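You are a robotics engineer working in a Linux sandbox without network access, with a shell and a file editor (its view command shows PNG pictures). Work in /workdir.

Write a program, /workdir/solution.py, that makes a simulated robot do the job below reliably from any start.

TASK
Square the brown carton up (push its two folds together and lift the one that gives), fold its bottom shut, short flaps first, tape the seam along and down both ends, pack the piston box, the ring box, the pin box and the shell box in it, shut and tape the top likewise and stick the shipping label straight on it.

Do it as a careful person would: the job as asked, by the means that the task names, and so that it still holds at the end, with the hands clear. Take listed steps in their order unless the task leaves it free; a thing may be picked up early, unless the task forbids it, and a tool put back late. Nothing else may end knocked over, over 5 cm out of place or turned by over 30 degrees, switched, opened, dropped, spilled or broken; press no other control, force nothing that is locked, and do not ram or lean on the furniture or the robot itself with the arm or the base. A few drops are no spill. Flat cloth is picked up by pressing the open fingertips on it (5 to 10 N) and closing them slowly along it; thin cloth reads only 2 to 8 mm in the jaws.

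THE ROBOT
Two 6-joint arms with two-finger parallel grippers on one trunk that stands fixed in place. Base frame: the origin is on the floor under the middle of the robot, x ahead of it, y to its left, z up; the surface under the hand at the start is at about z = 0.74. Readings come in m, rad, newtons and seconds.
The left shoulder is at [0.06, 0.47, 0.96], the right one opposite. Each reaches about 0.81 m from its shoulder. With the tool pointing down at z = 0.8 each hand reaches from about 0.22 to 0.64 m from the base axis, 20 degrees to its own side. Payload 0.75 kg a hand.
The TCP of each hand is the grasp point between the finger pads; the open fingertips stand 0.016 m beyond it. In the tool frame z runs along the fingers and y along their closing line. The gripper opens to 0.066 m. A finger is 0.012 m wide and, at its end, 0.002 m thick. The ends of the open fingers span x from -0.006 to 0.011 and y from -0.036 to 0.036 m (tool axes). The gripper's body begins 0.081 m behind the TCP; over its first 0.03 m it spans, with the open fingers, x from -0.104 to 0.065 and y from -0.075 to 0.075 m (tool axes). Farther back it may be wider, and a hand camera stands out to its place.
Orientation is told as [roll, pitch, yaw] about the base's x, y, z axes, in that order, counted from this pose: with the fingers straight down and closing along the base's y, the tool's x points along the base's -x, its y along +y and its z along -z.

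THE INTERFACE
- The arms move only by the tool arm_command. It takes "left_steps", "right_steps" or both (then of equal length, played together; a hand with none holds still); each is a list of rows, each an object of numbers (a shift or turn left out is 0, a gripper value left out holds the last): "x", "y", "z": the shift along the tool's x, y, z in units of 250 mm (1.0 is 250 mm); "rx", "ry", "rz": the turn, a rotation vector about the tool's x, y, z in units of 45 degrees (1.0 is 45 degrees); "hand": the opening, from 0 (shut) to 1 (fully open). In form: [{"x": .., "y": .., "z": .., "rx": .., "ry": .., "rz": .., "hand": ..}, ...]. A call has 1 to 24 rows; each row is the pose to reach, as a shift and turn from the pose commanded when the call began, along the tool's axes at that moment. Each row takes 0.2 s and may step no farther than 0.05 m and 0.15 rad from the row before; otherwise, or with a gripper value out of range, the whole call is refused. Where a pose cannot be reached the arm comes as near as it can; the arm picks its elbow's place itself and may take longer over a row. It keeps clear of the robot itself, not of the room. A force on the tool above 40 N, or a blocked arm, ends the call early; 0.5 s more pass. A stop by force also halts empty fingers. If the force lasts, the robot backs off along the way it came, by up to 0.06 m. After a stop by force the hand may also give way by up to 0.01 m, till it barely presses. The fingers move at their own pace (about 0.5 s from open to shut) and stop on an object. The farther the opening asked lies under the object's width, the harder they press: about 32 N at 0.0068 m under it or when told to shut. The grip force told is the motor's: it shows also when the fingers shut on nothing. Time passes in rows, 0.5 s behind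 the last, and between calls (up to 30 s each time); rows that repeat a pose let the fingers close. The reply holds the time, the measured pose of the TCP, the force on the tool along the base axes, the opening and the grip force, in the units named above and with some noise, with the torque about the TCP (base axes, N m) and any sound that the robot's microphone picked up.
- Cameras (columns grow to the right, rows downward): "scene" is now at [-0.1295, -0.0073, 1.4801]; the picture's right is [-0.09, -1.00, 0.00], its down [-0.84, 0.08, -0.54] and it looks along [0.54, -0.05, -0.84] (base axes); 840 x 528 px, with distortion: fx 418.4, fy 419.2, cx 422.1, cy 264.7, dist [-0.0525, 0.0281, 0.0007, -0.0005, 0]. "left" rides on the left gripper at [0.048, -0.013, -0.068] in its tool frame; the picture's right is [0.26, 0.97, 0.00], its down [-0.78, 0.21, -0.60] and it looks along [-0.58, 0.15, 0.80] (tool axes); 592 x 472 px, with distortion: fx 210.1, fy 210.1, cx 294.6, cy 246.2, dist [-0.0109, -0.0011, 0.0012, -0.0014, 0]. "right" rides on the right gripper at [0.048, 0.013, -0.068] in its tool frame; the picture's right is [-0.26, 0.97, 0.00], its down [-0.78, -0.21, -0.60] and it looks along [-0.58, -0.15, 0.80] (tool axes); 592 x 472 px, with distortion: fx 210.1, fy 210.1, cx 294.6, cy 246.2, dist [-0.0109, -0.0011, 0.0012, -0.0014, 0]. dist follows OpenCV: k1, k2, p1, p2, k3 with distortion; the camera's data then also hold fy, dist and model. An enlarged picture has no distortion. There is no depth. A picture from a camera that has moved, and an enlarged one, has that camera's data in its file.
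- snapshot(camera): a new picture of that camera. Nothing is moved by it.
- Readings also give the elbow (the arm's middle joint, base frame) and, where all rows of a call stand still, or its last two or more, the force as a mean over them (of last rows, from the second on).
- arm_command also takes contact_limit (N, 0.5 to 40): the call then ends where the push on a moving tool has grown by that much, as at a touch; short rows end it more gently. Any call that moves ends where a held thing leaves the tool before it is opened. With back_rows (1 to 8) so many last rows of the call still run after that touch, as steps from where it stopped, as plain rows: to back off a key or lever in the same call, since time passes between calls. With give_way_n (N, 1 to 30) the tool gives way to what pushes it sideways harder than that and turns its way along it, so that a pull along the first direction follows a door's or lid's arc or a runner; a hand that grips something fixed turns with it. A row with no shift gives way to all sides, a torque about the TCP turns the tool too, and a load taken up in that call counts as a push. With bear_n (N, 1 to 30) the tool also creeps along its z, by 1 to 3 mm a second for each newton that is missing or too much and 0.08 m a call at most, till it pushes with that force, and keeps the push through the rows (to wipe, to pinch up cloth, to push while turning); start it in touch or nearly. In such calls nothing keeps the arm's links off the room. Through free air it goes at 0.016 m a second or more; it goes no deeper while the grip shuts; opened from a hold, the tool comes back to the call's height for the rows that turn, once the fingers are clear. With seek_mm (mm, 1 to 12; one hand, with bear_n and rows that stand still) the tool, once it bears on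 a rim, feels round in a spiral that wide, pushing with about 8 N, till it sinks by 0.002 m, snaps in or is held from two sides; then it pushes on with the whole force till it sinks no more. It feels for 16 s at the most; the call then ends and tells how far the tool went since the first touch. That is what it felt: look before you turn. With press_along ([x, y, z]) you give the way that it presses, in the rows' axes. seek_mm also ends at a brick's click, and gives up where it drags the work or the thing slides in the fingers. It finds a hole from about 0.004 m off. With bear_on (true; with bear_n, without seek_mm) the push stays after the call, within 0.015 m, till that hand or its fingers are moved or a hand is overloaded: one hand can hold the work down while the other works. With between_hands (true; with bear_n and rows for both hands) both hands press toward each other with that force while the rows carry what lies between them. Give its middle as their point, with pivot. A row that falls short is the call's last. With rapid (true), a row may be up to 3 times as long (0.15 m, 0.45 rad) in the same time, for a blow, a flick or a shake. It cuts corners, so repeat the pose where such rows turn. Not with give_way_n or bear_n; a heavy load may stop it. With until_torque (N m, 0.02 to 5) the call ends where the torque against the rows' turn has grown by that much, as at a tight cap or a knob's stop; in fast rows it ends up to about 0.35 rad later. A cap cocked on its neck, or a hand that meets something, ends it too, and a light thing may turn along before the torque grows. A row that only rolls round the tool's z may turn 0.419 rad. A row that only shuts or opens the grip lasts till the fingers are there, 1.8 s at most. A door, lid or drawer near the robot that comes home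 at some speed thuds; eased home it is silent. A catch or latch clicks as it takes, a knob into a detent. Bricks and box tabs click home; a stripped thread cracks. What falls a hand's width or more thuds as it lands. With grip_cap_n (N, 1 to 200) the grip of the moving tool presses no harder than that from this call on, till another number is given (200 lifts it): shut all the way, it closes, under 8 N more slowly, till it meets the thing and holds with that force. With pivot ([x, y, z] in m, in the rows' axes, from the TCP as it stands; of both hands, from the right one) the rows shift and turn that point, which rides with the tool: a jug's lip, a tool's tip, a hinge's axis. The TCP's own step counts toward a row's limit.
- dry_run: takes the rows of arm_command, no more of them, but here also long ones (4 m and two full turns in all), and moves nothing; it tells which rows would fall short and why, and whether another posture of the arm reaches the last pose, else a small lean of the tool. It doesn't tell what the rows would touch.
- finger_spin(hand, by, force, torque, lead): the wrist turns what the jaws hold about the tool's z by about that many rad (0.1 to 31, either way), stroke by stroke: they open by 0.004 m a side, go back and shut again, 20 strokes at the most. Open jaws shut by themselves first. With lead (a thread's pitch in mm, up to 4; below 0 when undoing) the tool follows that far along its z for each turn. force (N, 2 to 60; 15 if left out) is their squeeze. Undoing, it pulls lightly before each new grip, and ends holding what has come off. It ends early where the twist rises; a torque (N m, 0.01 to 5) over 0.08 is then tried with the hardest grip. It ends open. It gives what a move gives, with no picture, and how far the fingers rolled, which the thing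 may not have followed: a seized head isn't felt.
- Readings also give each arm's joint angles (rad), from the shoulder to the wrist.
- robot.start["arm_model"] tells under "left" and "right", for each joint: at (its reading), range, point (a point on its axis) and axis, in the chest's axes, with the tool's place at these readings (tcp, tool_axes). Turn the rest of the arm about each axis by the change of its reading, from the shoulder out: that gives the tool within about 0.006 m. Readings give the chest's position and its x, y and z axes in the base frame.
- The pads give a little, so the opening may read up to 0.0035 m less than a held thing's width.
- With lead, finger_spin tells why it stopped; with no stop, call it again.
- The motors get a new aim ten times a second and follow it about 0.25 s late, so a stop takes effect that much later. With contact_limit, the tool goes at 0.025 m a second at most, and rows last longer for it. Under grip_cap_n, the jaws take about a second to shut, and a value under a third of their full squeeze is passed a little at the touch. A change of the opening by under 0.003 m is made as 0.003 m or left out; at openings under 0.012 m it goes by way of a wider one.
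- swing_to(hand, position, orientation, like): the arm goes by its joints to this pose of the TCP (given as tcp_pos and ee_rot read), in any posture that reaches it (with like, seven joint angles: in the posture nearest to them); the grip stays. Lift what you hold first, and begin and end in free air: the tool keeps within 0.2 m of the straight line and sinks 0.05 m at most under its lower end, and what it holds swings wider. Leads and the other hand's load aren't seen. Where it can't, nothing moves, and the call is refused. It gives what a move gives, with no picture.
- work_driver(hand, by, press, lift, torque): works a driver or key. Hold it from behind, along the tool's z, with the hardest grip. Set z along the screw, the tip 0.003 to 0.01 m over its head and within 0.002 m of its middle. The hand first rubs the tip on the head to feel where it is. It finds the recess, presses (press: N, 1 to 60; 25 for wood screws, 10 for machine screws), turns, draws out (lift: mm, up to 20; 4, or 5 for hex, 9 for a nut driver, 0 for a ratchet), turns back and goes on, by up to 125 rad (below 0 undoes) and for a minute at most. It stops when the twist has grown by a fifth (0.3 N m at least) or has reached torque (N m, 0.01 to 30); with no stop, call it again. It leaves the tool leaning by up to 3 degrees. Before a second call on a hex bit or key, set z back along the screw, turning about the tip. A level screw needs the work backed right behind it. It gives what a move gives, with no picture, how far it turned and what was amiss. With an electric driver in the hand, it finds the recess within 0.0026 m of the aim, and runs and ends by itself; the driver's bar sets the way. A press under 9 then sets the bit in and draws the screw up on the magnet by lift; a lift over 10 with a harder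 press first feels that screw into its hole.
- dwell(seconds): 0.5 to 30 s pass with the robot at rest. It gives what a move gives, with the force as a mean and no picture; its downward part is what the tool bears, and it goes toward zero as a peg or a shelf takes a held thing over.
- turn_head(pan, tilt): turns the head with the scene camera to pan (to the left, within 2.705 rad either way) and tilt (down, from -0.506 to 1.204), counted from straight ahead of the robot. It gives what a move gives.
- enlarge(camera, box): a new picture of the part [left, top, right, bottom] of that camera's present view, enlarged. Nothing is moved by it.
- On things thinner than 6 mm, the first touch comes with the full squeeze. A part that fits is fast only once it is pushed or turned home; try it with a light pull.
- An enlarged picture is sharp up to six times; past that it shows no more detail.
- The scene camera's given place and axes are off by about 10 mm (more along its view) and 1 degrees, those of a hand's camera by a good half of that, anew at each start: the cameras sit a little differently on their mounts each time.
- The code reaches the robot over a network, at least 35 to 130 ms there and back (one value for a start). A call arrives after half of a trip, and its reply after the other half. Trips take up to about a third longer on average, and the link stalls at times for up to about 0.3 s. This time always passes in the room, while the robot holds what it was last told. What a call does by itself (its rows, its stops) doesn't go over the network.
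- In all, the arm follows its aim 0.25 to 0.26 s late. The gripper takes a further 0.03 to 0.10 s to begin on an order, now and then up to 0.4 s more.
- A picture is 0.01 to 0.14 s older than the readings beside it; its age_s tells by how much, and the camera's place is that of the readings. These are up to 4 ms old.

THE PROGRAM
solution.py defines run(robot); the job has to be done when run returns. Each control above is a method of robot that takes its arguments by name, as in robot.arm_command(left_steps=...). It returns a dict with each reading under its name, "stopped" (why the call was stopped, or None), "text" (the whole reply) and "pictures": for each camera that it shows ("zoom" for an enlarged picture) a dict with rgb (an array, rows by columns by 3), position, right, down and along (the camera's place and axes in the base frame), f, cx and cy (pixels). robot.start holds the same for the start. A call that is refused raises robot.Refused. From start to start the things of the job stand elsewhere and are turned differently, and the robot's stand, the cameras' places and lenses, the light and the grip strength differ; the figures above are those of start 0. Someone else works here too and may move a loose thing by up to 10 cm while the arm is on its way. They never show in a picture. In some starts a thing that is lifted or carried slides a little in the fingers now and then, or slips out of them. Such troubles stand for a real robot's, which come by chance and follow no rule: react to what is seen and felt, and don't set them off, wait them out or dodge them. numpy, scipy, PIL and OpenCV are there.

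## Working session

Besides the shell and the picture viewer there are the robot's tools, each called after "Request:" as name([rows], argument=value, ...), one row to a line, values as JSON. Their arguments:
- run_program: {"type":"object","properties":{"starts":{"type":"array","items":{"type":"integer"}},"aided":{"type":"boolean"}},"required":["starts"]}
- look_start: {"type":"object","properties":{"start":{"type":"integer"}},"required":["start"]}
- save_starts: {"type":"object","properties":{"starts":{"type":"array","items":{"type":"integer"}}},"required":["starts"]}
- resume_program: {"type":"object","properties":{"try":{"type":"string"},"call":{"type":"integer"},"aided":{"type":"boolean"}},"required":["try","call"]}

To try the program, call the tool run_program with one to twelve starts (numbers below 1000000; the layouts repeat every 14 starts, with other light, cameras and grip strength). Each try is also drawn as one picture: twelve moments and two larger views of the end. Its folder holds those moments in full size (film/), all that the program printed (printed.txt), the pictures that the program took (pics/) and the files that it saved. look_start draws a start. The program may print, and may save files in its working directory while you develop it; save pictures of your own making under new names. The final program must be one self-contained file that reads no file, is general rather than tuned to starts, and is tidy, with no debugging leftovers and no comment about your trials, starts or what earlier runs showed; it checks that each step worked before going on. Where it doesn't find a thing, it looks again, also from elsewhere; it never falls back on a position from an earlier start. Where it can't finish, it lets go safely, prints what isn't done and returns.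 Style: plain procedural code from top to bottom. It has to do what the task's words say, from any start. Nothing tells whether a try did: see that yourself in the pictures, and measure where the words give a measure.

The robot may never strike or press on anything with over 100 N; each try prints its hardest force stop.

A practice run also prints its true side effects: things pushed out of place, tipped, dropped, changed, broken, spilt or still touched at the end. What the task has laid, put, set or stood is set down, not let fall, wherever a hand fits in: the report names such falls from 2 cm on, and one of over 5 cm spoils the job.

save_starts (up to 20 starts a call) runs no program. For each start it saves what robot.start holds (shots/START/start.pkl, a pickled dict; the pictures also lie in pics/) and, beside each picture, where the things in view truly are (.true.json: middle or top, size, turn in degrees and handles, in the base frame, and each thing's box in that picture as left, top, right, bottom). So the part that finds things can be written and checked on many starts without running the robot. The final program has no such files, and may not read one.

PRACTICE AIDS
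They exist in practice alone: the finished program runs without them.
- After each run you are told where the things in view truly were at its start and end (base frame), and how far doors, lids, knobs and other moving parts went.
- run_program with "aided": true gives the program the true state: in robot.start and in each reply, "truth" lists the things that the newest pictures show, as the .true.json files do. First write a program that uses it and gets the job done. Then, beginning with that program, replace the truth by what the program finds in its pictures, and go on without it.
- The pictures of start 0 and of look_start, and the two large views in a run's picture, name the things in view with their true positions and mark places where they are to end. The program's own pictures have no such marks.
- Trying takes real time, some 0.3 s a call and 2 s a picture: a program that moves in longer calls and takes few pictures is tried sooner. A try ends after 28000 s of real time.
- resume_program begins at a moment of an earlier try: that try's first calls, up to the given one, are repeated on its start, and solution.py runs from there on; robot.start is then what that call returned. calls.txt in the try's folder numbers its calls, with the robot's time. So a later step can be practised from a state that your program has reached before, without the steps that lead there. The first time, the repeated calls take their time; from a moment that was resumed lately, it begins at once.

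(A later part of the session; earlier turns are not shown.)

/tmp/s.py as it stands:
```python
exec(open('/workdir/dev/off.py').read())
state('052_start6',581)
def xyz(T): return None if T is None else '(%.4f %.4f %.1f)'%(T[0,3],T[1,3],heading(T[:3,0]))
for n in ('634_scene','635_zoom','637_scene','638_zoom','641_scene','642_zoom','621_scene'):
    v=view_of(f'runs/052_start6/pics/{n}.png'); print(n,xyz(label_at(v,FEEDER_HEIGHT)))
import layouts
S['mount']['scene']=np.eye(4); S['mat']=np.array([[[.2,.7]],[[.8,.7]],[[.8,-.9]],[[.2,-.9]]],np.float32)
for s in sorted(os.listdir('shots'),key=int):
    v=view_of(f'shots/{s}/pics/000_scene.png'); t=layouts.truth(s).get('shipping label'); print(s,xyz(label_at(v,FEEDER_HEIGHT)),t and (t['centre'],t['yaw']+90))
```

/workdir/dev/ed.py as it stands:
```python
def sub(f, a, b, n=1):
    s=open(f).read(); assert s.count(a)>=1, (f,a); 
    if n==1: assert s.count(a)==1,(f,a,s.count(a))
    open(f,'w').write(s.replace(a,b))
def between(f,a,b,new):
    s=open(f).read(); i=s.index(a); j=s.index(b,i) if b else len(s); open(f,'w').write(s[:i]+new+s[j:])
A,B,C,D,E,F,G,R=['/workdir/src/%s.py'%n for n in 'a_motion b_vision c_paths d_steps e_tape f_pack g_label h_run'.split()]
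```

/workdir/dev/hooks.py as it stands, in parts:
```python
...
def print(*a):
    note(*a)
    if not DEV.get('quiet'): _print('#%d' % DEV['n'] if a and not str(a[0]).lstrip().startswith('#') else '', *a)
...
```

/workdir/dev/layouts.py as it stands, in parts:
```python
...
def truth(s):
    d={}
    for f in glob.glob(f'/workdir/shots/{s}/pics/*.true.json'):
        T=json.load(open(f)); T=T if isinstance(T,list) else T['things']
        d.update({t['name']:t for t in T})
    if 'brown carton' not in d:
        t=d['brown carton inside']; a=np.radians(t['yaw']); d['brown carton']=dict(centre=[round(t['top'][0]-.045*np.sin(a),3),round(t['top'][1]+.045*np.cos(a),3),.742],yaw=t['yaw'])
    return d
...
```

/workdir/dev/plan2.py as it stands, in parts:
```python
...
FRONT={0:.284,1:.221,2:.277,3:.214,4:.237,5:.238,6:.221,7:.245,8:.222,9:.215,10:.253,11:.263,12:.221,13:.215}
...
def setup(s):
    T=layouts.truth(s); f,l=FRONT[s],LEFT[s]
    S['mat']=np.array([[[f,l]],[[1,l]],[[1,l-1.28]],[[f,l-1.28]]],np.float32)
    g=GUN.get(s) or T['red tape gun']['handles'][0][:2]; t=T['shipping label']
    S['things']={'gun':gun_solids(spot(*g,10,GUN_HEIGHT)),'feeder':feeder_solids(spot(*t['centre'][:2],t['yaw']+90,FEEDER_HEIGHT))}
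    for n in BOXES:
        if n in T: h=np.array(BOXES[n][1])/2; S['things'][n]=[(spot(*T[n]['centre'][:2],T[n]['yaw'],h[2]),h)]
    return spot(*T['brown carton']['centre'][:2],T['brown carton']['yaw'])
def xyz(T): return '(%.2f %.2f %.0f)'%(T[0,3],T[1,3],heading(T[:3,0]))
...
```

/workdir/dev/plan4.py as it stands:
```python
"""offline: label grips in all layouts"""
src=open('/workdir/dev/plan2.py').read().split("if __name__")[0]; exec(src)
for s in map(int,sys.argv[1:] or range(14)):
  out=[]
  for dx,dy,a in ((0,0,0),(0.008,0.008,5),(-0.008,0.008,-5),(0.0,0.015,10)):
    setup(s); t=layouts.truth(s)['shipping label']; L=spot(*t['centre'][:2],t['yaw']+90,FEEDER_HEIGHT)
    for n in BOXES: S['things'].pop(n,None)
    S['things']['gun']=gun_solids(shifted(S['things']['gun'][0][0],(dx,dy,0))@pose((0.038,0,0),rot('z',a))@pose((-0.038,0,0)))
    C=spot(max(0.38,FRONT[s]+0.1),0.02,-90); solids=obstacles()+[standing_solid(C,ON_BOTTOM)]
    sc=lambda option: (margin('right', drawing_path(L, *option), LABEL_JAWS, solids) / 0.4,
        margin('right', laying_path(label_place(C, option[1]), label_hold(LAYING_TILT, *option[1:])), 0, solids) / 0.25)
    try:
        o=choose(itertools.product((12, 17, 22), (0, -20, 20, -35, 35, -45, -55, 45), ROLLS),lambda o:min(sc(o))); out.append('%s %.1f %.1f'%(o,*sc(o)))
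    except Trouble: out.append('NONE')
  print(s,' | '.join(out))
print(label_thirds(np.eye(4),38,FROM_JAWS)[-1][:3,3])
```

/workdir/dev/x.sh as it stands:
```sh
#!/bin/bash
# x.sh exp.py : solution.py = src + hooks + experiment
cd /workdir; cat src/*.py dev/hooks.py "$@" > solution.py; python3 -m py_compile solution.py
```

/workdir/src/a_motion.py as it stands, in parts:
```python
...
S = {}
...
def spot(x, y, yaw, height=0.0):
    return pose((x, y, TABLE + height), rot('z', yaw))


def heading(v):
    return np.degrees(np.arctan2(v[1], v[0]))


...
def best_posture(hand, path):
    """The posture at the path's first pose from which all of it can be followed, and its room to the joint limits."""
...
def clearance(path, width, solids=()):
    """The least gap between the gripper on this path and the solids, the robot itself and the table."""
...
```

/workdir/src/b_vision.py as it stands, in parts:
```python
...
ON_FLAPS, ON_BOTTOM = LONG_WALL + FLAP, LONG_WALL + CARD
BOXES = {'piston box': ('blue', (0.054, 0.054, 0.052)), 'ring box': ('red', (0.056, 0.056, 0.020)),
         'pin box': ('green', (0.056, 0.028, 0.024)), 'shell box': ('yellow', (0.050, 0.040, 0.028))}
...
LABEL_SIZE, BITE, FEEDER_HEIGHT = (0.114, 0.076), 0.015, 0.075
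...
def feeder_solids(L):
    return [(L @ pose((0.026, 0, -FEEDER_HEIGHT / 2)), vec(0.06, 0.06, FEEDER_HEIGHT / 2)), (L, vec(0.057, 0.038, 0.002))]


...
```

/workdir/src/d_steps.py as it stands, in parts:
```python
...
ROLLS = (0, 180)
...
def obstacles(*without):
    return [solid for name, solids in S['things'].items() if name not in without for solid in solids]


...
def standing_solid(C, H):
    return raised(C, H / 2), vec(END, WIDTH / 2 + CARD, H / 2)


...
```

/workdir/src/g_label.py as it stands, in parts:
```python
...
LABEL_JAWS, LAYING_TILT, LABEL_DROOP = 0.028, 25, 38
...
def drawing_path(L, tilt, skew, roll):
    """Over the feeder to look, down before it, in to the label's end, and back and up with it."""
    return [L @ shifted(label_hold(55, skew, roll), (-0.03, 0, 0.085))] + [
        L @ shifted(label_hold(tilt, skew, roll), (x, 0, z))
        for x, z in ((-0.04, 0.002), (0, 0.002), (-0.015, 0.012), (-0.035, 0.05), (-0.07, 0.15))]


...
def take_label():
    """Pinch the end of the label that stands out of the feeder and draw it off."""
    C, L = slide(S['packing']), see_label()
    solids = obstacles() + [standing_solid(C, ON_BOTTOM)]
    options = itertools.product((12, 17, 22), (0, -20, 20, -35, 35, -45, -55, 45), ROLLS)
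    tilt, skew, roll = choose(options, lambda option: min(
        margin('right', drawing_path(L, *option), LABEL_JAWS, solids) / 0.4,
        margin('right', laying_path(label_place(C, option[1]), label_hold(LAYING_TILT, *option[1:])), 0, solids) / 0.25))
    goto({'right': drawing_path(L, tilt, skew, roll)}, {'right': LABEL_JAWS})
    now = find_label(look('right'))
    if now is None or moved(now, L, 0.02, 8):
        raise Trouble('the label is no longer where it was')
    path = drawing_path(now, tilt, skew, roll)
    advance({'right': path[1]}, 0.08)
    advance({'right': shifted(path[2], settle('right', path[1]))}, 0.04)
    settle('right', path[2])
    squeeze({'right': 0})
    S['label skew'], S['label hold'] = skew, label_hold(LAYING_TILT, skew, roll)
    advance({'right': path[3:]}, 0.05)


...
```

```bash
cd /workdir && cat > dev/t1.py <<'EOF'
src=open('/workdir/dev/plan2.py').read().split("if __name__")[0]; exec(src)
for s in (0,3,9,12):
    setup(s); t=layouts.truth(s)['shipping label']; L=spot(*t['centre'][:2],t['yaw']+90,FEEDER_HEIGHT)
    for n in BOXES: S['things'].pop(n,None)
    C=spot(max(0.38,FRONT[s]+0.1),0.02,-90)
    print(s, xyz(L) if 'xyz' in globals() else (L[:3,3], heading(L[:3,0])))
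    for tilt in (12,17,22):
      for skew in (0,-20,20,-35,35,-45):
        row=[]
        for roll in ROLLS:
            p=drawing_path(L,tilt,skew,roll)
            row.append('table %.0f feed %.0f lab %.0f gun %.0f cart %.0f joint %.2f'%(1000*clearance(p,LABEL_JAWS,[]),1000*clearance(p,LABEL_JAWS,S['things']['feeder'][:1]),1000*clearance(p,LABEL_JAWS,S['things']['feeder'][1:]),1000*clearance(p,LABEL_JAWS,S['things']['gun']),1000*clearance(p,LABEL_JAWS,[standing_solid(C,ON_BOTTOM)]),best_posture('right',p)[1]))
        print('  ',tilt,skew,' | '.join(row))
EOF
python3 dev/t1.py
```

```text
0 (0.72 -0.37 23)
   12 0 table 24 feed 11 lab 4 gun -26 cart 24 joint -0.17 | table 24 feed 11 lab 4 gun -26 cart 24 joint -0.21
   12 -20 table 21 feed 10 lab 3 gun -26 cart 21 joint -0.72 | table 21 feed 9 lab 2 gun -19 cart 21 joint -0.63
   12 20 table 21 feed 9 lab 2 gun -26 cart 21 joint 0.26 | table 21 feed 10 lab 3 gun -26 cart 21 joint 0.27
   12 -35 table 18 feed 9 lab 2 gun -3 cart 18 joint 0.23 | table 17 feed 8 lab 2 gun 4 cart 17 joint 0.24
   12 35 table 17 feed 8 lab 2 gun -16 cart 17 joint 0.12 | table 18 feed 9 lab 2 gun -22 cart 18 joint 0.14
   12 -45 table 15 feed 8 lab 2 gun 9 cart 15 joint 0.28 | table 14 feed 7 lab 3 gun 11 cart 14 joint 0.27
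   17 0 table 34 feed 13 lab 5 gun -15 cart 34 joint -0.07 | table 34 feed 13 lab 5 gun -15 cart 34 joint -0.11
   17 -20 table 30 feed 11 lab 4 gun -20 cart 30 joint -0.65 | table 29 feed 11 lab 3 gun -21 cart 29 joint -0.57
   17 20 table 29 feed 11 lab 3 gun -20 cart 29 joint 0.29 | table 30 feed 11 lab 4 gun -20 cart 30 joint 0.31
   17 -35 table 25 feed 10 lab 3 gun -4 cart 25 joint 0.28 | table 24 feed 9 lab 3 gun 3 cart 24 joint 0.30
   17 35 table 24 feed 9 lab 3 gun -21 cart 24 joint 0.14 | table 25 feed 10 lab 3 gun -22 cart 25 joint 0.17
   17 -45 table 21 feed 9 lab 3 gun 7 cart 21 joint 0.31 | table 19 feed 9 lab 3 gun 12 cart 19 joint 0.29
   22 0 table 44 feed 14 lab 6 gun -11 cart 44 joint -0.23 | table 44 feed 14 lab 6 gun -11 cart 44 joint -0.27
   22 -20 table 39 feed 12 lab 5 gun -10 cart 39 joint -0.69 | table 38 feed 12 lab 4 gun -11 cart 38 joint -0.62
   22 20 table 38 feed 12 lab 4 gun -16 cart 38 joint 0.32 | table 39 feed 12 lab 5 gun -11 cart 39 joint 0.34
   22 -35 table 33 feed 11 lab 4 gun -5 cart 33 joint 0.19 | table 31 feed 11 lab 4 gun 2 cart 31 joint 0.21
   22 35 table 31 feed 11 lab 4 gun -23 cart 31 joint 0.16 | table 33 feed 11 lab 4 gun -22 cart 33 joint 0.19
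   22 -45 table 28 feed 11 lab 3 gun 10 cart 28 joint 0.33 | table 25 feed 10 lab 3 gun 12 cart 25 joint 0.31
3 (0.59 -0.51 -26)
   12 0 table 24 feed 11 lab 4 gun 24 cart 24 joint 0.12 | table 24 feed 11 lab 4 gun 24 cart 24 joint 0.15
   12 -20 table 21 feed 10 lab 3 gun 21 cart 21 joint 0.46 | table 21 feed 9 lab 2 gun 21 cart 21 joint 0.44
   12 20 table 21 feed 9 lab 2 gun 13 cart 21 joint -1.40 | table 21 feed 10 lab 3 gun 21 cart 21 joint -1.57
   12 -35 table 18 feed 9 lab 2 gun 18 cart 18 joint 0.33 | table 17 feed 8 lab 2 gun 17 cart 17 joint 0.35
   12 35 table 17 feed 8 lab 2 gun 4 cart 17 joint 0.12 | table 18 feed 9 lab 2 gun 10 cart 18 joint 0.09
   12 -45 table 15 feed 8 lab 2 gun 15 cart 15 joint 0.19 | table 14 feed 7 lab 3 gun 14 cart 14 joint 0.26
   17 0 table 34 feed 13 lab 5 gun 34 cart 34 joint 0.21 | table 34 feed 13 lab 5 gun 34 cart 34 joint 0.23
   17 -20 table 30 feed 11 lab 4 gun 30 cart 30 joint 0.50 | table 29 feed 11 lab 3 gun 29 cart 29 joint 0.49
   17 20 table 29 feed 11 lab 3 gun 19 cart 29 joint -1.24 | table 30 feed 11 lab 4 gun 30 cart 30 joint -1.42
   17 -35 table 25 feed 10 lab 3 gun 25 cart 25 joint 0.37 | table 24 feed 9 lab 3 gun 24 cart 24 joint 0.38
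   17 35 table 24 feed 9 lab 3 gun 8 cart 24 joint 0.19 | table 25 feed 10 lab 3 gun 14 cart 25 joint 0.16
   17 -45 table 21 feed 9 lab 3 gun 21 cart 21 joint 0.21 | table 19 feed 9 lab 3 gun 19 cart 19 joint 0.29
   22 0 table 44 feed 14 lab 6 gun 44 cart 44 joint 0.05 | table 44 feed 14 lab 6 gun 44 cart 44 joint 0.08
   22 -20 table 39 feed 12 lab 5 gun 39 cart 39 joint 0.45 | table 38 feed 12 lab 4 gun 38 cart 38 joint 0.46
   22 20 table 38 feed 12 lab 4 gun 26 cart 38 joint -1.47 | table 39 feed 12 lab 5 gun 39 cart 39 joint -1.63
   22 -35 table 33 feed 11 lab 4 gun 33 cart 33 joint 0.40 | table 31 feed 11 lab 4 gun 31 cart 31 joint 0.41
   22 35 table 31 feed 11 lab 4 gun 11 cart 31 joint 0.06 | table 33 feed 11 lab 4 gun 19 cart 33 joint 0.03
   22 -45 table 28 feed 11 lab 3 gun 28 cart 28 joint 0.24 | table 25 feed 10 lab 3 gun 25 cart 25 joint 0.32
9 (0.72 -0.24 27)
   12 0 table 24 feed 11 lab 4 gun 8 cart 24 joint -0.70 | table 24 feed 11 lab 4 gun 8 cart 24 joint -0.79
   12 -20 table 21 feed 10 lab 3 gun 10 cart 21 joint -0.21 | table 21 feed 9 lab 2 gun 10 cart 21 joint -0.17
   12 20 table 21 feed 9 lab 2 gun -18 cart 21 joint 0.25 | table 21 feed 10 lab 3 gun -18 cart 21 joint 0.26
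   12 -35 table 18 feed 9 lab 2 gun 14 cart 18 joint 0.25 | table 17 feed 8 lab 2 gun 17 cart 17 joint 0.24
   12 35 table 17 feed 8 lab 2 gun -11 cart 17 joint 0.12 | table 18 feed 9 lab 2 gun -6 cart 18 joint 0.14
   12 -45 table 15 feed 8 lab 2 gun 15 cart 15 joint 0.18 | table 14 feed 7 lab 3 gun 14 cart 14 joint 0.16
   17 0 table 34 feed 13 lab 5 gun 7 cart 34 joint -0.46 | table 34 feed 13 lab 5 gun 4 cart 34 joint -0.54
   17 -20 table 30 feed 11 lab 4 gun 6 cart 30 joint -0.08 | table 29 feed 11 lab 3 gun 7 cart 29 joint -0.04
   17 20 table 29 feed 11 lab 3 gun -20 cart 29 joint 0.28 | table 30 feed 11 lab 4 gun -19 cart 30 joint 0.29
   17 -35 table 25 feed 10 lab 3 gun 11 cart 25 joint 0.29 | table 24 feed 9 lab 3 gun 19 cart 24 joint 0.27
   17 35 table 24 feed 9 lab 3 gun -12 cart 24 joint 0.14 | table 25 feed 10 lab 3 gun -7 cart 25 joint 0.17
   17 -45 table 21 feed 9 lab 3 gun 21 cart 21 joint 0.21 | table 19 feed 9 lab 3 gun 19 cart 19 joint 0.19
   22 0 table 44 feed 14 lab 6 gun 4 cart 44 joint -0.82 | table 44 feed 14 lab 6 gun 2 cart 44 joint -0.90
   22 -20 table 39 feed 12 lab 5 gun 4 cart 39 joint -0.27 | table 38 feed 12 lab 4 gun 4 cart 38 joint -0.23
   22 20 table 38 feed 12 lab 4 gun -9 cart 38 joint 0.29 | table 39 feed 12 lab 5 gun -8 cart 39 joint 0.28
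   22 -35 table 33 feed 11 lab 4 gun 9 cart 33 joint 0.30 | table 31 feed 11 lab 4 gun 17 cart 31 joint 0.29
   22 35 table 31 feed 11 lab 4 gun -6 cart 31 joint 0.16 | table 33 feed 11 lab 4 gun -5 cart 33 joint 0.19
   22 -45 table 28 feed 11 lab 3 gun 28 cart 28 joint 0.23 | table 25 feed 10 lab 3 gun 25 cart 25 joint 0.21
12 (0.67 -0.20 14)
   12 0 table 24 feed 11 lab 4 gun -15 cart 24 joint -0.61 | table 24 feed 11 lab 4 gun -7 cart 24 joint -0.54
   12 -20 table 21 feed 10 lab 3 gun 16 cart 21 joint 0.30 | table 21 feed 9 lab 2 gun 13 cart -2 joint 0.29
   12 20 table 21 feed 9 lab 2 gun -17 cart 21 joint -0.27 | table 21 feed 10 lab 3 gun -20 cart 21 joint -0.32
   12 -35 table 18 feed 9 lab 2 gun 18 cart 5 joint 0.19 | table 17 feed 8 lab 2 gun 17 cart -2 joint 0.17
   12 35 table 17 feed 8 lab 2 gun -24 cart 17 joint 0.31 | table 18 feed 9 lab 2 gun -25 cart 18 joint 0.31
   12 -45 table 15 feed 8 lab 2 gun 15 cart -27 joint 0.08 | table 14 feed 7 lab 3 gun 14 cart -28 joint 0.05
   17 0 table 34 feed 13 lab 5 gun -15 cart 34 joint -0.49 | table 34 feed 13 lab 5 gun -7 cart 34 joint -0.42
   17 -20 table 30 feed 11 lab 4 gun 15 cart 30 joint 0.34 | table 29 feed 11 lab 3 gun 22 cart -0 joint 0.33
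   17 20 table 29 feed 11 lab 3 gun -20 cart 29 joint -0.18 | table 30 feed 11 lab 4 gun -19 cart 30 joint -0.23
   17 -35 table 25 feed 10 lab 3 gun 25 cart 5 joint 0.22 | table 24 feed 9 lab 3 gun 24 cart -2 joint 0.20
   17 35 table 24 feed 9 lab 3 gun -17 cart 24 joint 0.34 | table 25 feed 10 lab 3 gun -16 cart 25 joint 0.35
   17 -45 table 21 feed 9 lab 3 gun 21 cart -22 joint 0.10 | table 19 feed 9 lab 3 gun 19 cart -23 joint 0.07
   22 0 table 44 feed 14 lab 6 gun -11 cart 44 joint -0.66 | table 44 feed 14 lab 6 gun -6 cart 44 joint -0.59
   22 -20 table 39 feed 12 lab 5 gun 18 cart 39 joint 0.31 | table 38 feed 12 lab 4 gun 24 cart -1 joint 0.32
   22 20 table 38 feed 12 lab 4 gun -9 cart 38 joint -0.30 | table 39 feed 12 lab 5 gun -8 cart 39 joint -0.34
   22 -35 table 33 feed 11 lab 4 gun 33 cart 6 joint 0.24 | table 31 feed 11 lab 4 gun 31 cart 2 joint 0.22
   22 35 table 31 feed 11 lab 4 gun -13 cart 31 joint 0.29 | table 33 feed 11 lab 4 gun -12 cart 33 joint 0.27
   22 -45 table 28 feed 11 lab 3 gun 28 cart -8 joint 0.12 | table 25 feed 10 lab 3 gun 25 cart -10 joint 0.09
```

```bash
cd /workdir && python3 - <<'EOF'
exec(open('/workdir/dev/ed.py').read())
sub(G,"""    solids = obstacles() + [standing_solid(C, ON_BOTTOM)]
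    options""","""    solids = obstacles('feeder') + [feeder_solids(L)[0], standing_solid(C, ON_BOTTOM)]
    options""")
EOF
sed -i "s/solids=obstacles()+\[standing_solid(C,ON_BOTTOM)\]/solids=obstacles('feeder')+[feeder_solids(L)[0],standing_solid(C,ON_BOTTOM)]/" dev/plan4.py && python3 dev/plan4.py
```

```text
0 (12, -45, 0) 1.3 1.8 | (12, -55, 0) 1.2 1.3 | (12, -35, 180) 1.0 2.4 | (12, -55, 180) 1.0 0.2
1 (12, -20, 0) 1.5 3.5 | (12, -35, 0) 1.1 2.7 | (12, -20, 0) 1.6 3.5 | (12, -55, 0) 1.2 1.3
2 (12, 0, 0) 1.9 3.7 | (12, 0, 0) 1.9 3.7 | (12, 0, 0) 1.9 3.7 | (12, 0, 0) 1.9 3.7
3 (12, 0, 0) 1.9 3.7 | (12, 0, 0) 1.9 3.7 | (12, 0, 0) 1.9 3.7 | (12, 0, 0) 1.9 3.7
4 (12, 0, 0) 1.9 3.7 | (12, 0, 0) 1.9 3.7 | (12, 0, 0) 1.9 3.7 | (12, 0, 0) 1.9 3.7
5 (12, 0, 180) 1.2 3.7 | (12, 0, 180) 1.2 3.7 | (12, 0, 180) 1.2 3.7 | (12, 0, 180) 1.2 3.7
6 (12, -20, 0) 1.6 3.5 | (12, -20, 0) 1.6 3.5 | (12, -20, 0) 1.6 3.5 | (12, -20, 0) 1.6 3.5
7 (12, -20, 0) 1.6 3.5 | (12, -20, 0) 1.6 3.5 | (12, -20, 0) 1.6 3.5 | (12, -20, 0) 1.6 3.5
8 (12, 0, 0) 1.9 3.7 | (12, 0, 0) 1.9 3.7 | (12, 0, 0) 1.9 3.7 | (12, 0, 0) 1.9 3.7
9 (12, -35, 0) 1.4 2.7 | (12, -35, 180) 1.3 2.4 | (12, -35, 0) 1.4 2.7 | (12, -35, 0) 1.4 2.7
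10 (12, 0, 0) 1.9 3.7 | (12, 0, 0) 1.9 3.7 | (12, 0, 0) 1.9 3.7 | (12, 0, 0) 1.9 3.7
11 (12, 0, 0) 1.9 3.7 | (17, 0, 0) 1.7 3.7 | (12, 0, 0) 1.9 3.7 | (22, -20, 0) 2.1 3.5
12 (12, -20, 0) 1.6 3.5 | (22, -35, 0) 1.0 2.7 | (12, -20, 0) 1.6 3.5 | (22, -35, 0) 1.0 2.7
13 (12, 0, 0) 1.9 3.7 | (12, 0, 180) 1.6 3.7 | (12, 0, 0) 1.9 3.7 | (12, -20, 0) 1.6 3.5
[ 0.036  0.    -0.06 ]
```

```bash
cd /workdir && dev/x.sh dev/e0.py
```

```text
(no output)
```

Request:
run_program(starts=[14,23,26,27,29,21,24,25], aided=true)

```text
start 14: the program ran to its end; ended at 1066 s after 585 calls; force stops 0; side effects: none; picture: runs/062_start14/film.png
truly, at the start (base frame, m): brown carton middle [0.442, -0.022, 0.742], turned -109.0 degrees; piston box middle [0.46, 0.203, 0.766], turned -112.0 degrees; brown carton inside top [0.4, -0.007, 0.818], turned -109.0 degrees; ring box middle [0.56, 0.198, 0.75], turned 121.0 degrees; pin box middle [0.315, 0.214, 0.752], turned 135.0 degrees; shell box middle [0.469, 0.296, 0.754], turned 52.0 degrees; shipping label middle [0.722, -0.371, 0.815], turned -67.0 degrees; brown carton back bottom flap middle [0.309, -0.134, 0.751], turned to 0.0 degrees (shut 90.0, open 0.0); brown carton back wall middle [0.393, -0.163, 0.751], turned to 178.0 degrees (shut 90.0, open 0.0); brown carton front bottom flap middle [0.358, 0.008, 0.742], turned to 0.0 degrees (shut 90.0, open 0.0); brown carton left bottom flap middle [0.371, 0.035, 0.748], turned to 0.0 degrees (shut 90.0, open 0.0); brown carton back top flap middle [0.477, -0.192, 0.751], turned to 0.0 degrees (shut 90.0, open 0.0); brown carton left wall middle [0.452, 0.007, 0.748], turned to 2.0 degrees (shut 90.0, open 0.0); brown carton front top flap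 middle [0.526, -0.051, 0.742], turned to 0.0 degrees (shut 90.0, open 0.0); brown carton left top flap middle [0.532, -0.021, 0.748], turned to 0.0 degrees (shut 90.0, open 0.0)
truly, at the end (base frame, m): brown carton middle [0.455, 0.019, 0.792], turned -91.0 degrees; brown carton inside top [0.378, 0.02, 0.748], turned -91.0 degrees; shipping label middle [0.722, -0.371, 0.815], turned -67.0 degrees
truly, parts that move: brown carton back bottom flap turns from 90 (shut) to 0 (open) degrees: 0 at the start, 0 to 90.8 on the way, 90.1 at the end; brown carton back wall turns from 90 (shut) to 0 (open) degrees: 178 at the start, 45 to 178 on the way, 90.9 at the end; brown carton front bottom flap turns from 90 (shut) to 0 (open) degrees: 0 at the start, 0 to 91.1 on the way, 90.1 at the end; brown carton left bottom flap turns from 90 (shut) to 0 (open) degrees: 0 at the start, 0 to 162.8 on the way, 89.7 at the end; brown carton back top flap turns from 90 (shut) to 0 (open) degrees: 0 at the start, -129.1 to 90.7 on the way, 90.4 at the end; brown carton left wall turns from 90 (shut) to 0 (open) degrees: 2 at the start, 2 to 135 on the way, 89.1 at the end; brown carton front top flap turns from 90 (shut) to 0 (open) degrees: 0 at the start, -114 to 90.6 on the way, 90.5 at the end; brown carton left top flap turns from 90 (shut) to 0 (open) degrees: 0 at the start, 0 to 163 on the way, 94.6 at the end
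   #212 fold_short_flaps STOPPED: stopped in row 2 (right hand): the held thing left the tool; the commanded pose is now the
   #456 fold_short_flaps STOPPED: stopped in row 2 (right hand): the held thing left the tool; the commanded pose is now the
   #509 hold_seam: heard: rip
#558 lay label: the label is no longer where it was
#567 lay label: the label is no longer where it was
#575 lay label: the label is no longer where it was
#583 lay label: the label is no longer where it was
#583 Not done: stick the label on, check the label.

start 23: the program ran to its end; ended at 1376 s after 756 calls; force stops 0; side effects: none; picture: runs/062_start23/film.png
truly, at the start (base frame, m): brown carton middle [0.449, 0.121, 0.742], turned -97.0 degrees; piston box middle [0.631, 0.143, 0.766], turned -26.0 degrees; brown carton inside top [0.405, 0.127, 0.818], turned -97.0 degrees; ring box middle [0.291, 0.351, 0.75], turned -172.0 degrees; pin box middle [0.399, 0.382, 0.752], turned -68.0 degrees; shell box middle [0.415, 0.283, 0.754], turned 156.0 degrees; shipping label middle [0.717, -0.242, 0.815], turned -63.0 degrees; brown carton back bottom flap middle [0.342, -0.017, 0.751], turned to 0.0 degrees (shut 90.0, open 0.0); brown carton back wall middle [0.43, -0.028, 0.751], turned to 178.0 degrees (shut 90.0, open 0.0); brown carton left bottom flap middle [0.369, 0.162, 0.748], turned to 0.0 degrees (shut 90.0, open 0.0); brown carton front bottom flap middle [0.361, 0.132, 0.742], turned to 0.0 degrees (shut 90.0, open 0.0); brown carton left wall middle [0.453, 0.151, 0.748], turned to 2.0 degrees (shut 90.0, open 0.0); brown carton left top flap middle [0.537, 0.14, 0.748], turned to 0.0 degrees (shut 90.0, open 0.0); brown carton back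 top flap middle [0.518, -0.039, 0.751], turned to 0.0 degrees (shut 90.0, open 0.0); brown carton front top flap middle [0.537, 0.11, 0.742], turned to 0.0 degrees (shut 90.0, open 0.0)
truly, at the end (base frame, m): brown carton middle [0.416, -0.075, 0.792], turned -48.0 degrees; shipping label middle [0.717, -0.242, 0.815], turned -63.0 degrees; brown carton back top flap middle [0.334, -0.157, 0.843], turned to 90.2 degrees (shut 90.0, open 0.0); brown carton right top flap middle [0.406, -0.181, 0.836], turned to 94.1 degrees (shut 90.0, open 0.0); brown carton front top flap middle [0.388, -0.101, 0.843], turned to 90.5 degrees (shut 90.0, open 0.0); brown carton left top flap middle [0.316, -0.077, 0.836], turned to 94.5 degrees (shut 90.0, open 0.0); brown carton back wall middle [0.306, -0.183, 0.792], turned to 92.2 degrees (shut 90.0, open 0.0); brown carton right wall middle [0.433, -0.208, 0.792], turned to 87.8 degrees (shut 90.0, open 0.0)
truly, parts that move: brown carton back bottom flap turns from 90 (shut) to 0 (open) degrees: 0 at the start, 0 to 90.5 on the way, 90.1 at the end; brown carton back wall turns from 90 (shut) to 0 (open) degrees: 178 at the start, 45 to 178 on the way, 92.2 at the end; brown carton left bottom flap turns from 90 (shut) to 0 (open) degrees: 0 at the start, 0 to 162.2 on the way, 89.8 at the end; brown carton front bottom flap turns from 90 (shut) to 0 (open) degrees: 0 at the start, 0 to 90.6 on the way, 90.1 at the end; brown carton left wall turns from 90 (shut) to 0 (open) degrees: 2 at the start, 2 to 135 on the way, 87.8 at the end; brown carton left top flap turns from 90 (shut) to 0 (open) degrees: 0 at the start, 0 to 163.8 on the way, 94.5 at the end; brown carton back top flap turns from 90 (shut) to 0 (open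) degrees: 0 at the start, -128.9 to 90.6 on the way, 90.2 at the end; brown carton front top flap turns from 90 (shut) to 0 (open) degrees: 0 at the start, -113.1 to 90.5 on the way, 90.5 at the end
#371 pack box: the ring box is no longer where it was
#543 shut and tape: the tape does not run all along the seam and down both ends
#614 shut and tape: the tape does not run all along the seam and down both ends
#685 shut and tape: the tape does not run all along the seam and down both ends
#756 shut and tape: the tape does not run all along the seam and down both ends
#756 Not done: shut and tape the top, put the tape gun back, stick the label on, check the label.

start 26: the program ran to its end; ended at 1028 s after 599 calls; force stops 0; side effects: none; picture: runs/062_start26/film.png
truly, at the start (base frame, m): brown carton middle [0.461, 0.123, 0.742], turned -72.0 degrees; piston box middle [0.646, 0.112, 0.766], turned -57.0 degrees; brown carton inside top [0.419, 0.109, 0.818], turned -72.0 degrees; ring box middle [0.496, 0.387, 0.75], turned -52.0 degrees; pin box middle [0.382, 0.285, 0.752], turned -120.0 degrees; shell box middle [0.294, 0.326, 0.754], turned -17.0 degrees; shipping label middle [0.672, -0.2, 0.815], turned -76.0 degrees; brown carton back bottom flap middle [0.422, -0.047, 0.751], turned to 0.0 degrees (shut 90.0, open 0.0); brown carton front bottom flap middle [0.376, 0.096, 0.742], turned to 0.0 degrees (shut 90.0, open 0.0); brown carton left bottom flap middle [0.371, 0.126, 0.748], turned to 0.0 degrees (shut 90.0, open 0.0); brown carton back wall middle [0.507, -0.02, 0.751], turned to 178.0 degrees (shut 90.0, open 0.0); brown carton left wall middle [0.452, 0.152, 0.748], turned to 2.0 degrees (shut 90.0,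 open 0.0); brown carton back top flap middle [0.592, 0.008, 0.751], turned to 0.0 degrees (shut 90.0, open 0.0); brown carton front top flap middle [0.546, 0.15, 0.742], turned to 0.0 degrees (shut 90.0, open 0.0); brown carton left top flap middle [0.533, 0.178, 0.748], turned to 0.0 degrees (shut 90.0, open 0.0); red tape gun middle [0.429, -0.336, 0.769], turned 10.0 degrees
truly, at the end (base frame, m): brown carton middle [0.454, 0.02, 0.792], turned -91.0 degrees; brown carton inside top [0.378, 0.021, 0.748], turned -91.0 degrees; shipping label middle [0.344, 0.017, 0.845], turned -2.0 degrees
truly, parts that move: brown carton back bottom flap turns from 90 (shut) to 0 (open) degrees: 0 at the start, 0 to 90.5 on the way, 90 at the end; brown carton front bottom flap turns from 90 (shut) to 0 (open) degrees: 0 at the start, 0 to 90.6 on the way, 90.1 at the end; brown carton left bottom flap turns from 90 (shut) to 0 (open) degrees: 0 at the start, 0 to 166.3 on the way, 89.8 at the end; brown carton back wall turns from 90 (shut) to 0 (open) degrees: 178 at the start, 45 to 178 on the way, 92.3 at the end; brown carton left wall turns from 90 (shut) to 0 (open) degrees: 2 at the start, 2 to 135 on the way, 87.7 at the end; brown carton back top flap turns from 90 (shut) to 0 (open) degrees: 0 at the start, -126.7 to 90.5 on the way, 90.2 at the end; brown carton front top flap turns from 90 (shut) to 0 (open) degrees: 0 at the start, -112 to 90.5 on the way, 90.4 at the end; brown carton left top flap turns from 90 (shut) to 0 (open) degrees: 0 at the start, 0 to 166.1 on the way, 95.4 at the end
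   #466 fold_short_flaps STOPPED: stopped in row 1 (left hand): the held thing left the tool; the commanded pose is now the 
#599 The carton is packed, taped and labelled.

start 27: the program ran to its end; ended at 1235 s after 704 calls; force stops 0; side effects: none; picture: runs/062_start27/film.png
truly, at the start (base frame, m): brown carton middle [0.415, 0.085, 0.742], turned -90.0 degrees; piston box middle [0.524, 0.394, 0.766], turned -169.0 degrees; brown carton inside top [0.37, 0.085, 0.818], turned -90.0 degrees; ring box middle [0.353, 0.263, 0.75], turned -166.0 degrees; pin box middle [0.599, 0.16, 0.752], turned 53.0 degrees; shell box middle [0.348, 0.37, 0.754], turned -74.0 degrees; shipping label middle [0.615, -0.26, 0.815], turned -90.0 degrees; brown carton back bottom flap middle [0.326, -0.065, 0.751], turned to 0.0 degrees (shut 90.0, open 0.0); brown carton back wall middle [0.415, -0.065, 0.751], turned to 178.0 degrees (shut 90.0, open 0.0); brown carton front bottom flap middle [0.326, 0.085, 0.742], turned to 0.0 degrees (shut 90.0, open 0.0); brown carton left bottom flap middle [0.33, 0.115, 0.748], turned to 0.0 degrees (shut 90.0, open 0.0); brown carton back top flap middle [0.504, -0.065, 0.751], turned to 0.0 degrees (shut 90.0, open 0.0); brown carton left wall middle [0.415, 0.115, 0.748], turned to 2.0 degrees (shut 90.0, open 0.0); brown carton front top flap middle [0.504, 0.085, 0.742], turned to 0.0 degrees (shut 90.0, open 0.0); brown carton left top flap middle [0.5, 0.115, 0.748], turned to 0.0 degrees (shut 90.0, open 0.0); red tape gun middle [0.429, -0.386, 0.769], turned 10.0 degrees
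truly, at the end (base frame, m): brown carton middle [0.451, 0.017, 0.792], turned -92.0 degrees; brown carton inside top [0.375, 0.019, 0.748], turned -92.0 degrees; shipping label middle [0.408, 0.015, 0.845], turned -1.0 degrees
truly, parts that move: brown carton back bottom flap turns from 90 (shut) to 0 (open) degrees: 0 at the start, 0 to 90.7 on the way, 90 at the end; brown carton back wall turns from 90 (shut) to 0 (open) degrees: 178 at the start, 45 to 178 on the way, 91.4 at the end; brown carton front bottom flap turns from 90 (shut) to 0 (open) degrees: 0 at the start, 0 to 90.7 on the way, 90.1 at the end; brown carton left bottom flap turns from 90 (shut) to 0 (open) degrees: 0 at the start, 0 to 162.5 on the way, 89.8 at the end; brown carton back top flap turns from 90 (shut) to 0 (open) degrees: 0 at the start, -126.8 to 90.7 on the way, 90.3 at the end; brown carton left wall turns from 90 (shut) to 0 (open) degrees: 2 at the start, 2 to 135 on the way, 88.6 at the end; brown carton front top flap turns from 90 (shut) to 0 (open) degrees: 0 at the start, -114.4 to 90.5 on the way, 90.5 at the end; brown carton left top flap turns from 90 (shut) to 0 (open) degrees: 0 at the start, 0 to 162.3 on the way, 94 at the end
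   #197 fold_short_flaps STOPPED: stopped in row 3 (right hand): the held thing left the tool; the commanded pose is now the
   #402 pick_box STOPPED: stopped in row 5 (left hand): the held thing left the tool; the commanded pose is now the 
#402 pack box: the arms were stopped: stopped in row 5 (left hand): the held thing left the tool; the commanded pose is now the measured one
#403 pack box: the pin box slipped out
   #507 fold_short_flaps STOPPED: stopped in row 2 (right hand): the held thing left the tool; the commanded pose is now the
   #546 take_gun STOPPED: stopped in row 13 (right hand): the held thing left the tool; the commanded pose is now th
#548 shut and tape: the tape gun slipped out
#603 shut and tape: the tape gun does not lie right in the hand
   #608 put_gun_back STOPPED: stopped in row 9 (right hand): the held thing left the tool; the commanded pose is now the
#642 tidy gun: the tape gun does not lie right in the hand
#704 The carton is packed, taped and labelled.

start 29: the program ran to its end; ended at 1184 s after 650 calls; force stops 0; side effects: pk label is still touched; picture: runs/062_start29/film.png
truly, at the start (base frame, m): brown carton middle [0.426, -0.011, 0.742], turned -74.0 degrees; piston box middle [0.615, -0.059, 0.766], turned -16.0 degrees; brown carton inside top [0.383, -0.023, 0.818], turned -74.0 degrees; ring box middle [0.446, 0.21, 0.75], turned -98.0 degrees; pin box middle [0.313, 0.311, 0.752], turned -36.0 degrees; shell box middle [0.534, 0.199, 0.754], turned 159.0 degrees; shipping label middle [0.625, -0.335, 0.815], turned -85.0 degrees; brown carton back bottom flap middle [0.381, -0.179, 0.751], turned to 0.0 degrees (shut 90.0, open 0.0); brown carton front bottom flap middle [0.341,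 -0.035, 0.742], turned to 0.0 degrees (shut 90.0, open 0.0); brown carton left bottom flap middle [0.336, -0.005, 0.748], turned to 0.0 degrees (shut 90.0, open 0.0); brown carton back wall middle [0.467, -0.155, 0.751], turned to 178.0 degrees (shut 90.0, open 0.0); brown carton left wall middle [0.418, 0.018, 0.748], turned to 2.0 degrees (shut 90.0, open 0.0); brown carton back top flap middle [0.552, -0.131, 0.751], turned to 0.0 degrees (shut 90.0, open 0.0); brown carton front top flap middle [0.512, 0.013, 0.742], turned to 0.0 degrees (shut 90.0, open 0.0); brown carton left top flap middle [0.5, 0.041, 0.748], turned to 0.0 degrees (shut 90.0, open 0.0); red tape gun middle [0.429, -0.436, 0.769], turned 10.0 degrees
truly, at the end (base frame, m): brown carton middle [0.46, 0.018, 0.792], turned -92.0 degrees; brown carton inside top [0.383, 0.02, 0.748], turned -92.0 degrees; shipping label middle [0.249, -0.436, 1.568], turned -50.0 degrees
truly, parts that move: brown carton back bottom flap turns from 90 (shut) to 0 (open) degrees: 0 at the start, 0 to 90.6 on the way, 90 at the end; brown carton front bottom flap turns from 90 (shut) to 0 (open) degrees: 0 at the start, 0 to 90.8 on the way, 90.1 at the end; brown carton left bottom flap turns from 90 (shut) to 0 (open) degrees: 0 at the start, 0 to 165.1 on the way, 89.7 at the end; brown carton back wall turns from 90 (shut) to 0 (open) degrees: 178 at the start, 45 to 178 on the way, 91.4 at the end; brown carton left wall turns from 90 (shut) to 0 (open) degrees: 2 at the start, 2 to 135 on the way, 88.6 at the end; brown carton back top flap turns from 90 (shut) to 0 (open) degrees: 0 at the start, -123.7 to 90.5 on the way, 90.3 at the end; brown carton front top flap turns from 90 (shut) to 0 (open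) degrees: 0 at the start, -112.4 to 90.5 on the way, 90.5 at the end; brown carton left top flap turns from 90 (shut) to 0 (open) degrees: 0 at the start, 0 to 164 on the way, 94.4 at the end
#120 shift box: the grip missed the ring box
   #266 fold_short_flaps STOPPED: stopped in row 1 (right hand): the held thing left the tool; the commanded pose is now the
   #509 fold_short_flaps STOPPED: stopped in row 2 (left hand): the held thing left the tool; the commanded pose is now the 
#619 lay label: the carton was moved
#626 lay label: the carton was moved
#633 lay label: the carton was moved
#640 lay label: the carton was moved
#640 Not done: stick the label on, check the label.
   #646 let_go: right hand out of reach, approached as far as the arm can: row 18 (row 18: joint 5 at its end (1 is at the shoulder); short by 0.007 m and 0.0 rad)

start 21: the program ran to its end; ended at 1059 s after 601 calls; force stops 0; side effects: none; picture: runs/062_start21/film.png
truly, at the start (base frame, m): piston box middle [0.391, 0.206, 0.766], turned 149.0 degrees; brown carton inside top [0.372, 0.008, 0.818], turned -96.0 degrees; ring box middle [0.613, 0.277, 0.75], turned -69.0 degrees; pin box middle [0.354, 0.316, 0.752], turned 163.0 degrees; shell box middle [0.503, 0.163, 0.754], turned -22.0 degrees; shipping label middle [0.714, -0.285, 0.815], turned -88.0 degrees; brown carton back bottom flap middle [0.311, -0.136, 0.751], turned to 0.0 degrees (shut 90.0, open 0.0); brown carton back wall middle [0.399, -0.146, 0.751], turned to 178.0 degrees (shut 90.0, open 0.0); brown carton front bottom flap middle [0.328, 0.013, 0.742], turned to 0.0 degrees (shut 90.0, open 0.0); brown carton left bottom flap middle [0.335, 0.043, 0.748], turned to 0.0 degrees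 (shut 90.0, open 0.0); brown carton left wall middle [0.42, 0.033, 0.748], turned to 2.0 degrees (shut 90.0, open 0.0); brown carton back top flap middle [0.488, -0.156, 0.751], turned to 0.0 degrees (shut 90.0, open 0.0); brown carton front top flap middle [0.505, -0.007, 0.742], turned to 0.0 degrees (shut 90.0, open 0.0); brown carton left top flap middle [0.504, 0.023, 0.748], turned to 0.0 degrees (shut 90.0, open 0.0); red tape gun middle [0.429, -0.436, 0.769], turned 10.0 degrees
truly, at the end (base frame, m): brown carton middle [0.452, 0.019, 0.792], turned -92.0 degrees; brown carton inside top [0.376, 0.022, 0.748], turned -92.0 degrees; shipping label middle [0.345, 0.02, 0.845], turned -2.0 degrees
truly, parts that move: brown carton back bottom flap turns from 90 (shut) to 0 (open) degrees: 0 at the start, 0 to 90.5 on the way, 90 at the end; brown carton back wall turns from 90 (shut) to 0 (open) degrees: 178 at the start, 45 to 178 on the way, 92 at the end; brown carton front bottom flap turns from 90 (shut) to 0 (open) degrees: 0 at the start, 0 to 90.7 on the way, 90.1 at the end; brown carton left bottom flap turns from 90 (shut) to 0 (open) degrees: 0 at the start, 0 to 166 on the way, 89.8 at the end; brown carton left wall turns from 90 (shut) to 0 (open) degrees: 2 at the start, 2 to 135 on the way, 88 at the end; brown carton back top flap turns from 90 (shut) to 0 (open) degrees: 0 at the start, -127.9 to 90.5 on the way, 90.3 at the end; brown carton front top flap turns from 90 (shut) to 0 (open) degrees: 0 at the start, -115.7 to 90.5 on the way, 90.4 at the end; brown carton left top flap turns from 90 (shut) to 0 (open) degrees: 0 at the start, 0 to 164.9 on the way, 94.9 at the end
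   #453 fold_short_flaps STOPPED: stopped in row 2 (left hand): the held thing left the tool; the commanded pose is now the 
#565 lay label: the carton was moved
#572 lay label: the carton was moved
#601 The carton is packed, taped and labelled.

start 24: the program ran to its end; ended at 617 s after 349 calls; force stops 0; side effects: none; picture: runs/062_start24/film.png
truly, at the start (base frame, m): brown carton middle [0.404, 0.024, 0.742], turned -71.0 degrees; piston box middle [0.428, 0.199, 0.766], turned -157.0 degrees; brown carton inside top [0.362, 0.01, 0.818], turned -71.0 degrees; ring box middle [0.588, 0.195, 0.75], turned -155.0 degrees; pin box middle [0.47, 0.354, 0.752], turned 131.0 degrees; shell box middle [0.579, 0.111, 0.754], turned 94.0 degrees; shipping label middle [0.639, -0.248, 0.815], turned -109.0 degrees; brown carton back bottom flap middle [0.369, -0.146, 0.751], turned to 0.0 degrees (shut 90.0, open 0.0); brown carton front bottom flap middle [0.32, -0.005, 0.742], turned to 0.0 degrees (shut 90.0, open 0.0); brown carton left bottom flap middle [0.314, 0.025, 0.748], turned to 0.0 degrees (shut 90.0, open 0.0); brown carton left wall middle [0.395, 0.053, 0.748], turned to 2.0 degrees (shut 90.0, open 0.0); brown carton back wall middle [0.453, -0.117, 0.751], turned to 178.0 degrees (shut 90.0, open 0.0); brown carton left top flap middle [0.475, 0.08, 0.748], turned to 0.0 degrees (shut 90.0, open 0.0); brown carton front top flap middle [0.488, 0.053, 0.742], turned to 0.0 degrees (shut 90.0, open 0.0); brown carton back top flap middle [0.537, -0.088, 0.751], turned to 0.0 degrees (shut 90.0, open 0.0)
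truly, at the end (base frame, m): brown carton middle [0.404, 0.024, 0.742], turned -71.0 degrees; piston box middle [0.428, 0.199, 0.766], turned -157.0 degrees; brown carton inside top [0.362, 0.01, 0.818], turned -71.0 degrees; ring box middle [0.588, 0.195, 0.75], turned -155.0 degrees; pin box middle [0.47, 0.354, 0.752], turned 131.0 degrees; shell box middle [0.579, 0.111, 0.754], turned 94.0 degrees; shipping label middle [0.639, -0.248, 0.815], turned -109.0 degrees
truly, parts that move: brown carton back bottom flap turns from 90 (shut) to 0 (open) degrees: 0 at the start, 0 to 0 on the way, 0 at the end; brown carton front bottom flap turns from 90 (shut) to 0 (open) degrees: 0 at the start, 0 to 0 on the way, 0 at the end; brown carton left bottom flap turns from 90 (shut) to 0 (open) degrees: 0 at the start, 0 to 0 on the way, 0 at the end; brown carton left wall turns from 90 (shut) to 0 (open) degrees: 2 at the start, 2 to 2 on the way, 2 at the end; brown carton back wall turns from 90 (shut) to 0 (open) degrees: 178 at the start, 178 to 178 on the way, 178 at the end; brown carton left top flap turns from 90 (shut) to 0 (open) degrees: 0 at the start, 0 to 0 on the way, 0 at the end; brown carton front top flap turns from 90 (shut) to 0 (open) degrees: 0 at the start, 0 to 0 on the way, 0 at the end; brown carton back top flap turns from 90 (shut) to 0 (open) degrees: 0 at the start, 0 to 0 on the way, 0 at the end
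#95 calibrate: the carton was moved
#171 calibrate: the carton was moved
#259 calibrate: the carton was moved
#349 calibrate: the carton was moved
#349 Not done: find the carton, make room, square the carton up, stand it on its top, shut and tape the bottom, put the tape gun down, turn the carton over, open its top, pack the piston box, pack the ring box, pack the pin box, pack the shell box, shut and tape the top, put the tape gun back, stick the label on, check the label.

start 25: the program ran to its end; ended at 936 s after 545 calls; force stops 0; side effects: none; picture: runs/062_start25/film.png
truly, at the start (base frame, m): brown carton middle [0.443, 0.142, 0.742], turned -83.0 degrees; piston box middle [0.635, 0.3, 0.766], turned 138.0 degrees; brown carton inside top [0.399, 0.137, 0.818], turned -83.0 degrees; ring box middle [0.442, 0.37, 0.75], turned -173.0 degrees; pin box middle [0.528, 0.357, 0.752], turned -30.0 degrees; shell box middle [0.386, 0.474, 0.754], turned -123.0 degrees; shipping label middle [0.686, -0.21, 0.815], turned -91.0 degrees; brown carton back bottom flap middle [0.374, -0.018, 0.751], turned to 0.0 degrees (shut 90.0, open 0.0); brown carton front bottom flap middle [0.355, 0.131, 0.742], turned to 0.0 degrees (shut 90.0, open 0.0); brown carton left bottom flap middle [0.355, 0.162, 0.748], turned to 0.0 degrees (shut 90.0, open 0.0); brown carton back wall middle [0.462, -0.007, 0.751], turned to 178.0 degrees (shut 90.0, open 0.0); brown carton left wall middle [0.439, 0.172, 0.748], turned to 2.0 degrees (shut 90.0, open 0.0); brown carton back top flap middle [0.55, 0.004, 0.751], turned to 0.0 degrees (shut 90.0, open 0.0); brown carton front top flap middle [0.531, 0.153, 0.742], turned to 0.0 degrees (shut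 90.0, open 0.0); brown carton left top flap middle [0.524, 0.183, 0.748], turned to 0.0 degrees (shut 90.0, open 0.0); red tape gun middle [0.479, -0.336, 0.769], turned 10.0 degrees
truly, at the end (base frame, m): brown carton middle [0.455, 0.016, 0.792], turned -93.0 degrees; brown carton inside top [0.378, 0.02, 0.748], turned -93.0 degrees; shipping label middle [0.411, 0.015, 0.845], turned -2.0 degrees
truly, parts that move: brown carton back bottom flap turns from 90 (shut) to 0 (open) degrees: 0 at the start, 0 to 90.5 on the way, 90 at the end; brown carton front bottom flap turns from 90 (shut) to 0 (open) degrees: 0 at the start, 0 to 90.8 on the way, 90.1 at the end; brown carton left bottom flap turns from 90 (shut) to 0 (open) degrees: 0 at the start, 0 to 164.6 on the way, 89.7 at the end; brown carton back wall turns from 90 (shut) to 0 (open) degrees: 178 at the start, 45 to 178 on the way, 91.6 at the end; brown carton left wall turns from 90 (shut) to 0 (open) degrees: 2 at the start, 2 to 135 on the way, 88.4 at the end; brown carton back top flap turns from 90 (shut) to 0 (open) degrees: 0 at the start, -127.1 to 90.6 on the way, 90.2 at the end; brown carton front top flap turns from 90 (shut) to 0 (open) degrees: 0 at the start, -109.6 to 90.5 on the way, 90.5 at the end; brown carton left top flap turns from 90 (shut) to 0 (open) degrees: 0 at the start, 0 to 165.1 on the way, 94.8 at the end
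   #164 fold_short_flaps STOPPED: stopped in row 2 (left hand): the held thing left the tool; the commanded pose is now the 
#227 shut and tape: the tape gun does not lie right in the hand
#231 shut and tape: the tape gun does not lie right in the hand
   #413 fold_short_flaps STOPPED: stopped in row 1 (left hand): the held thing left the tool; the commanded pose is now the 
#545 The carton is packed, taped and labelled.
```

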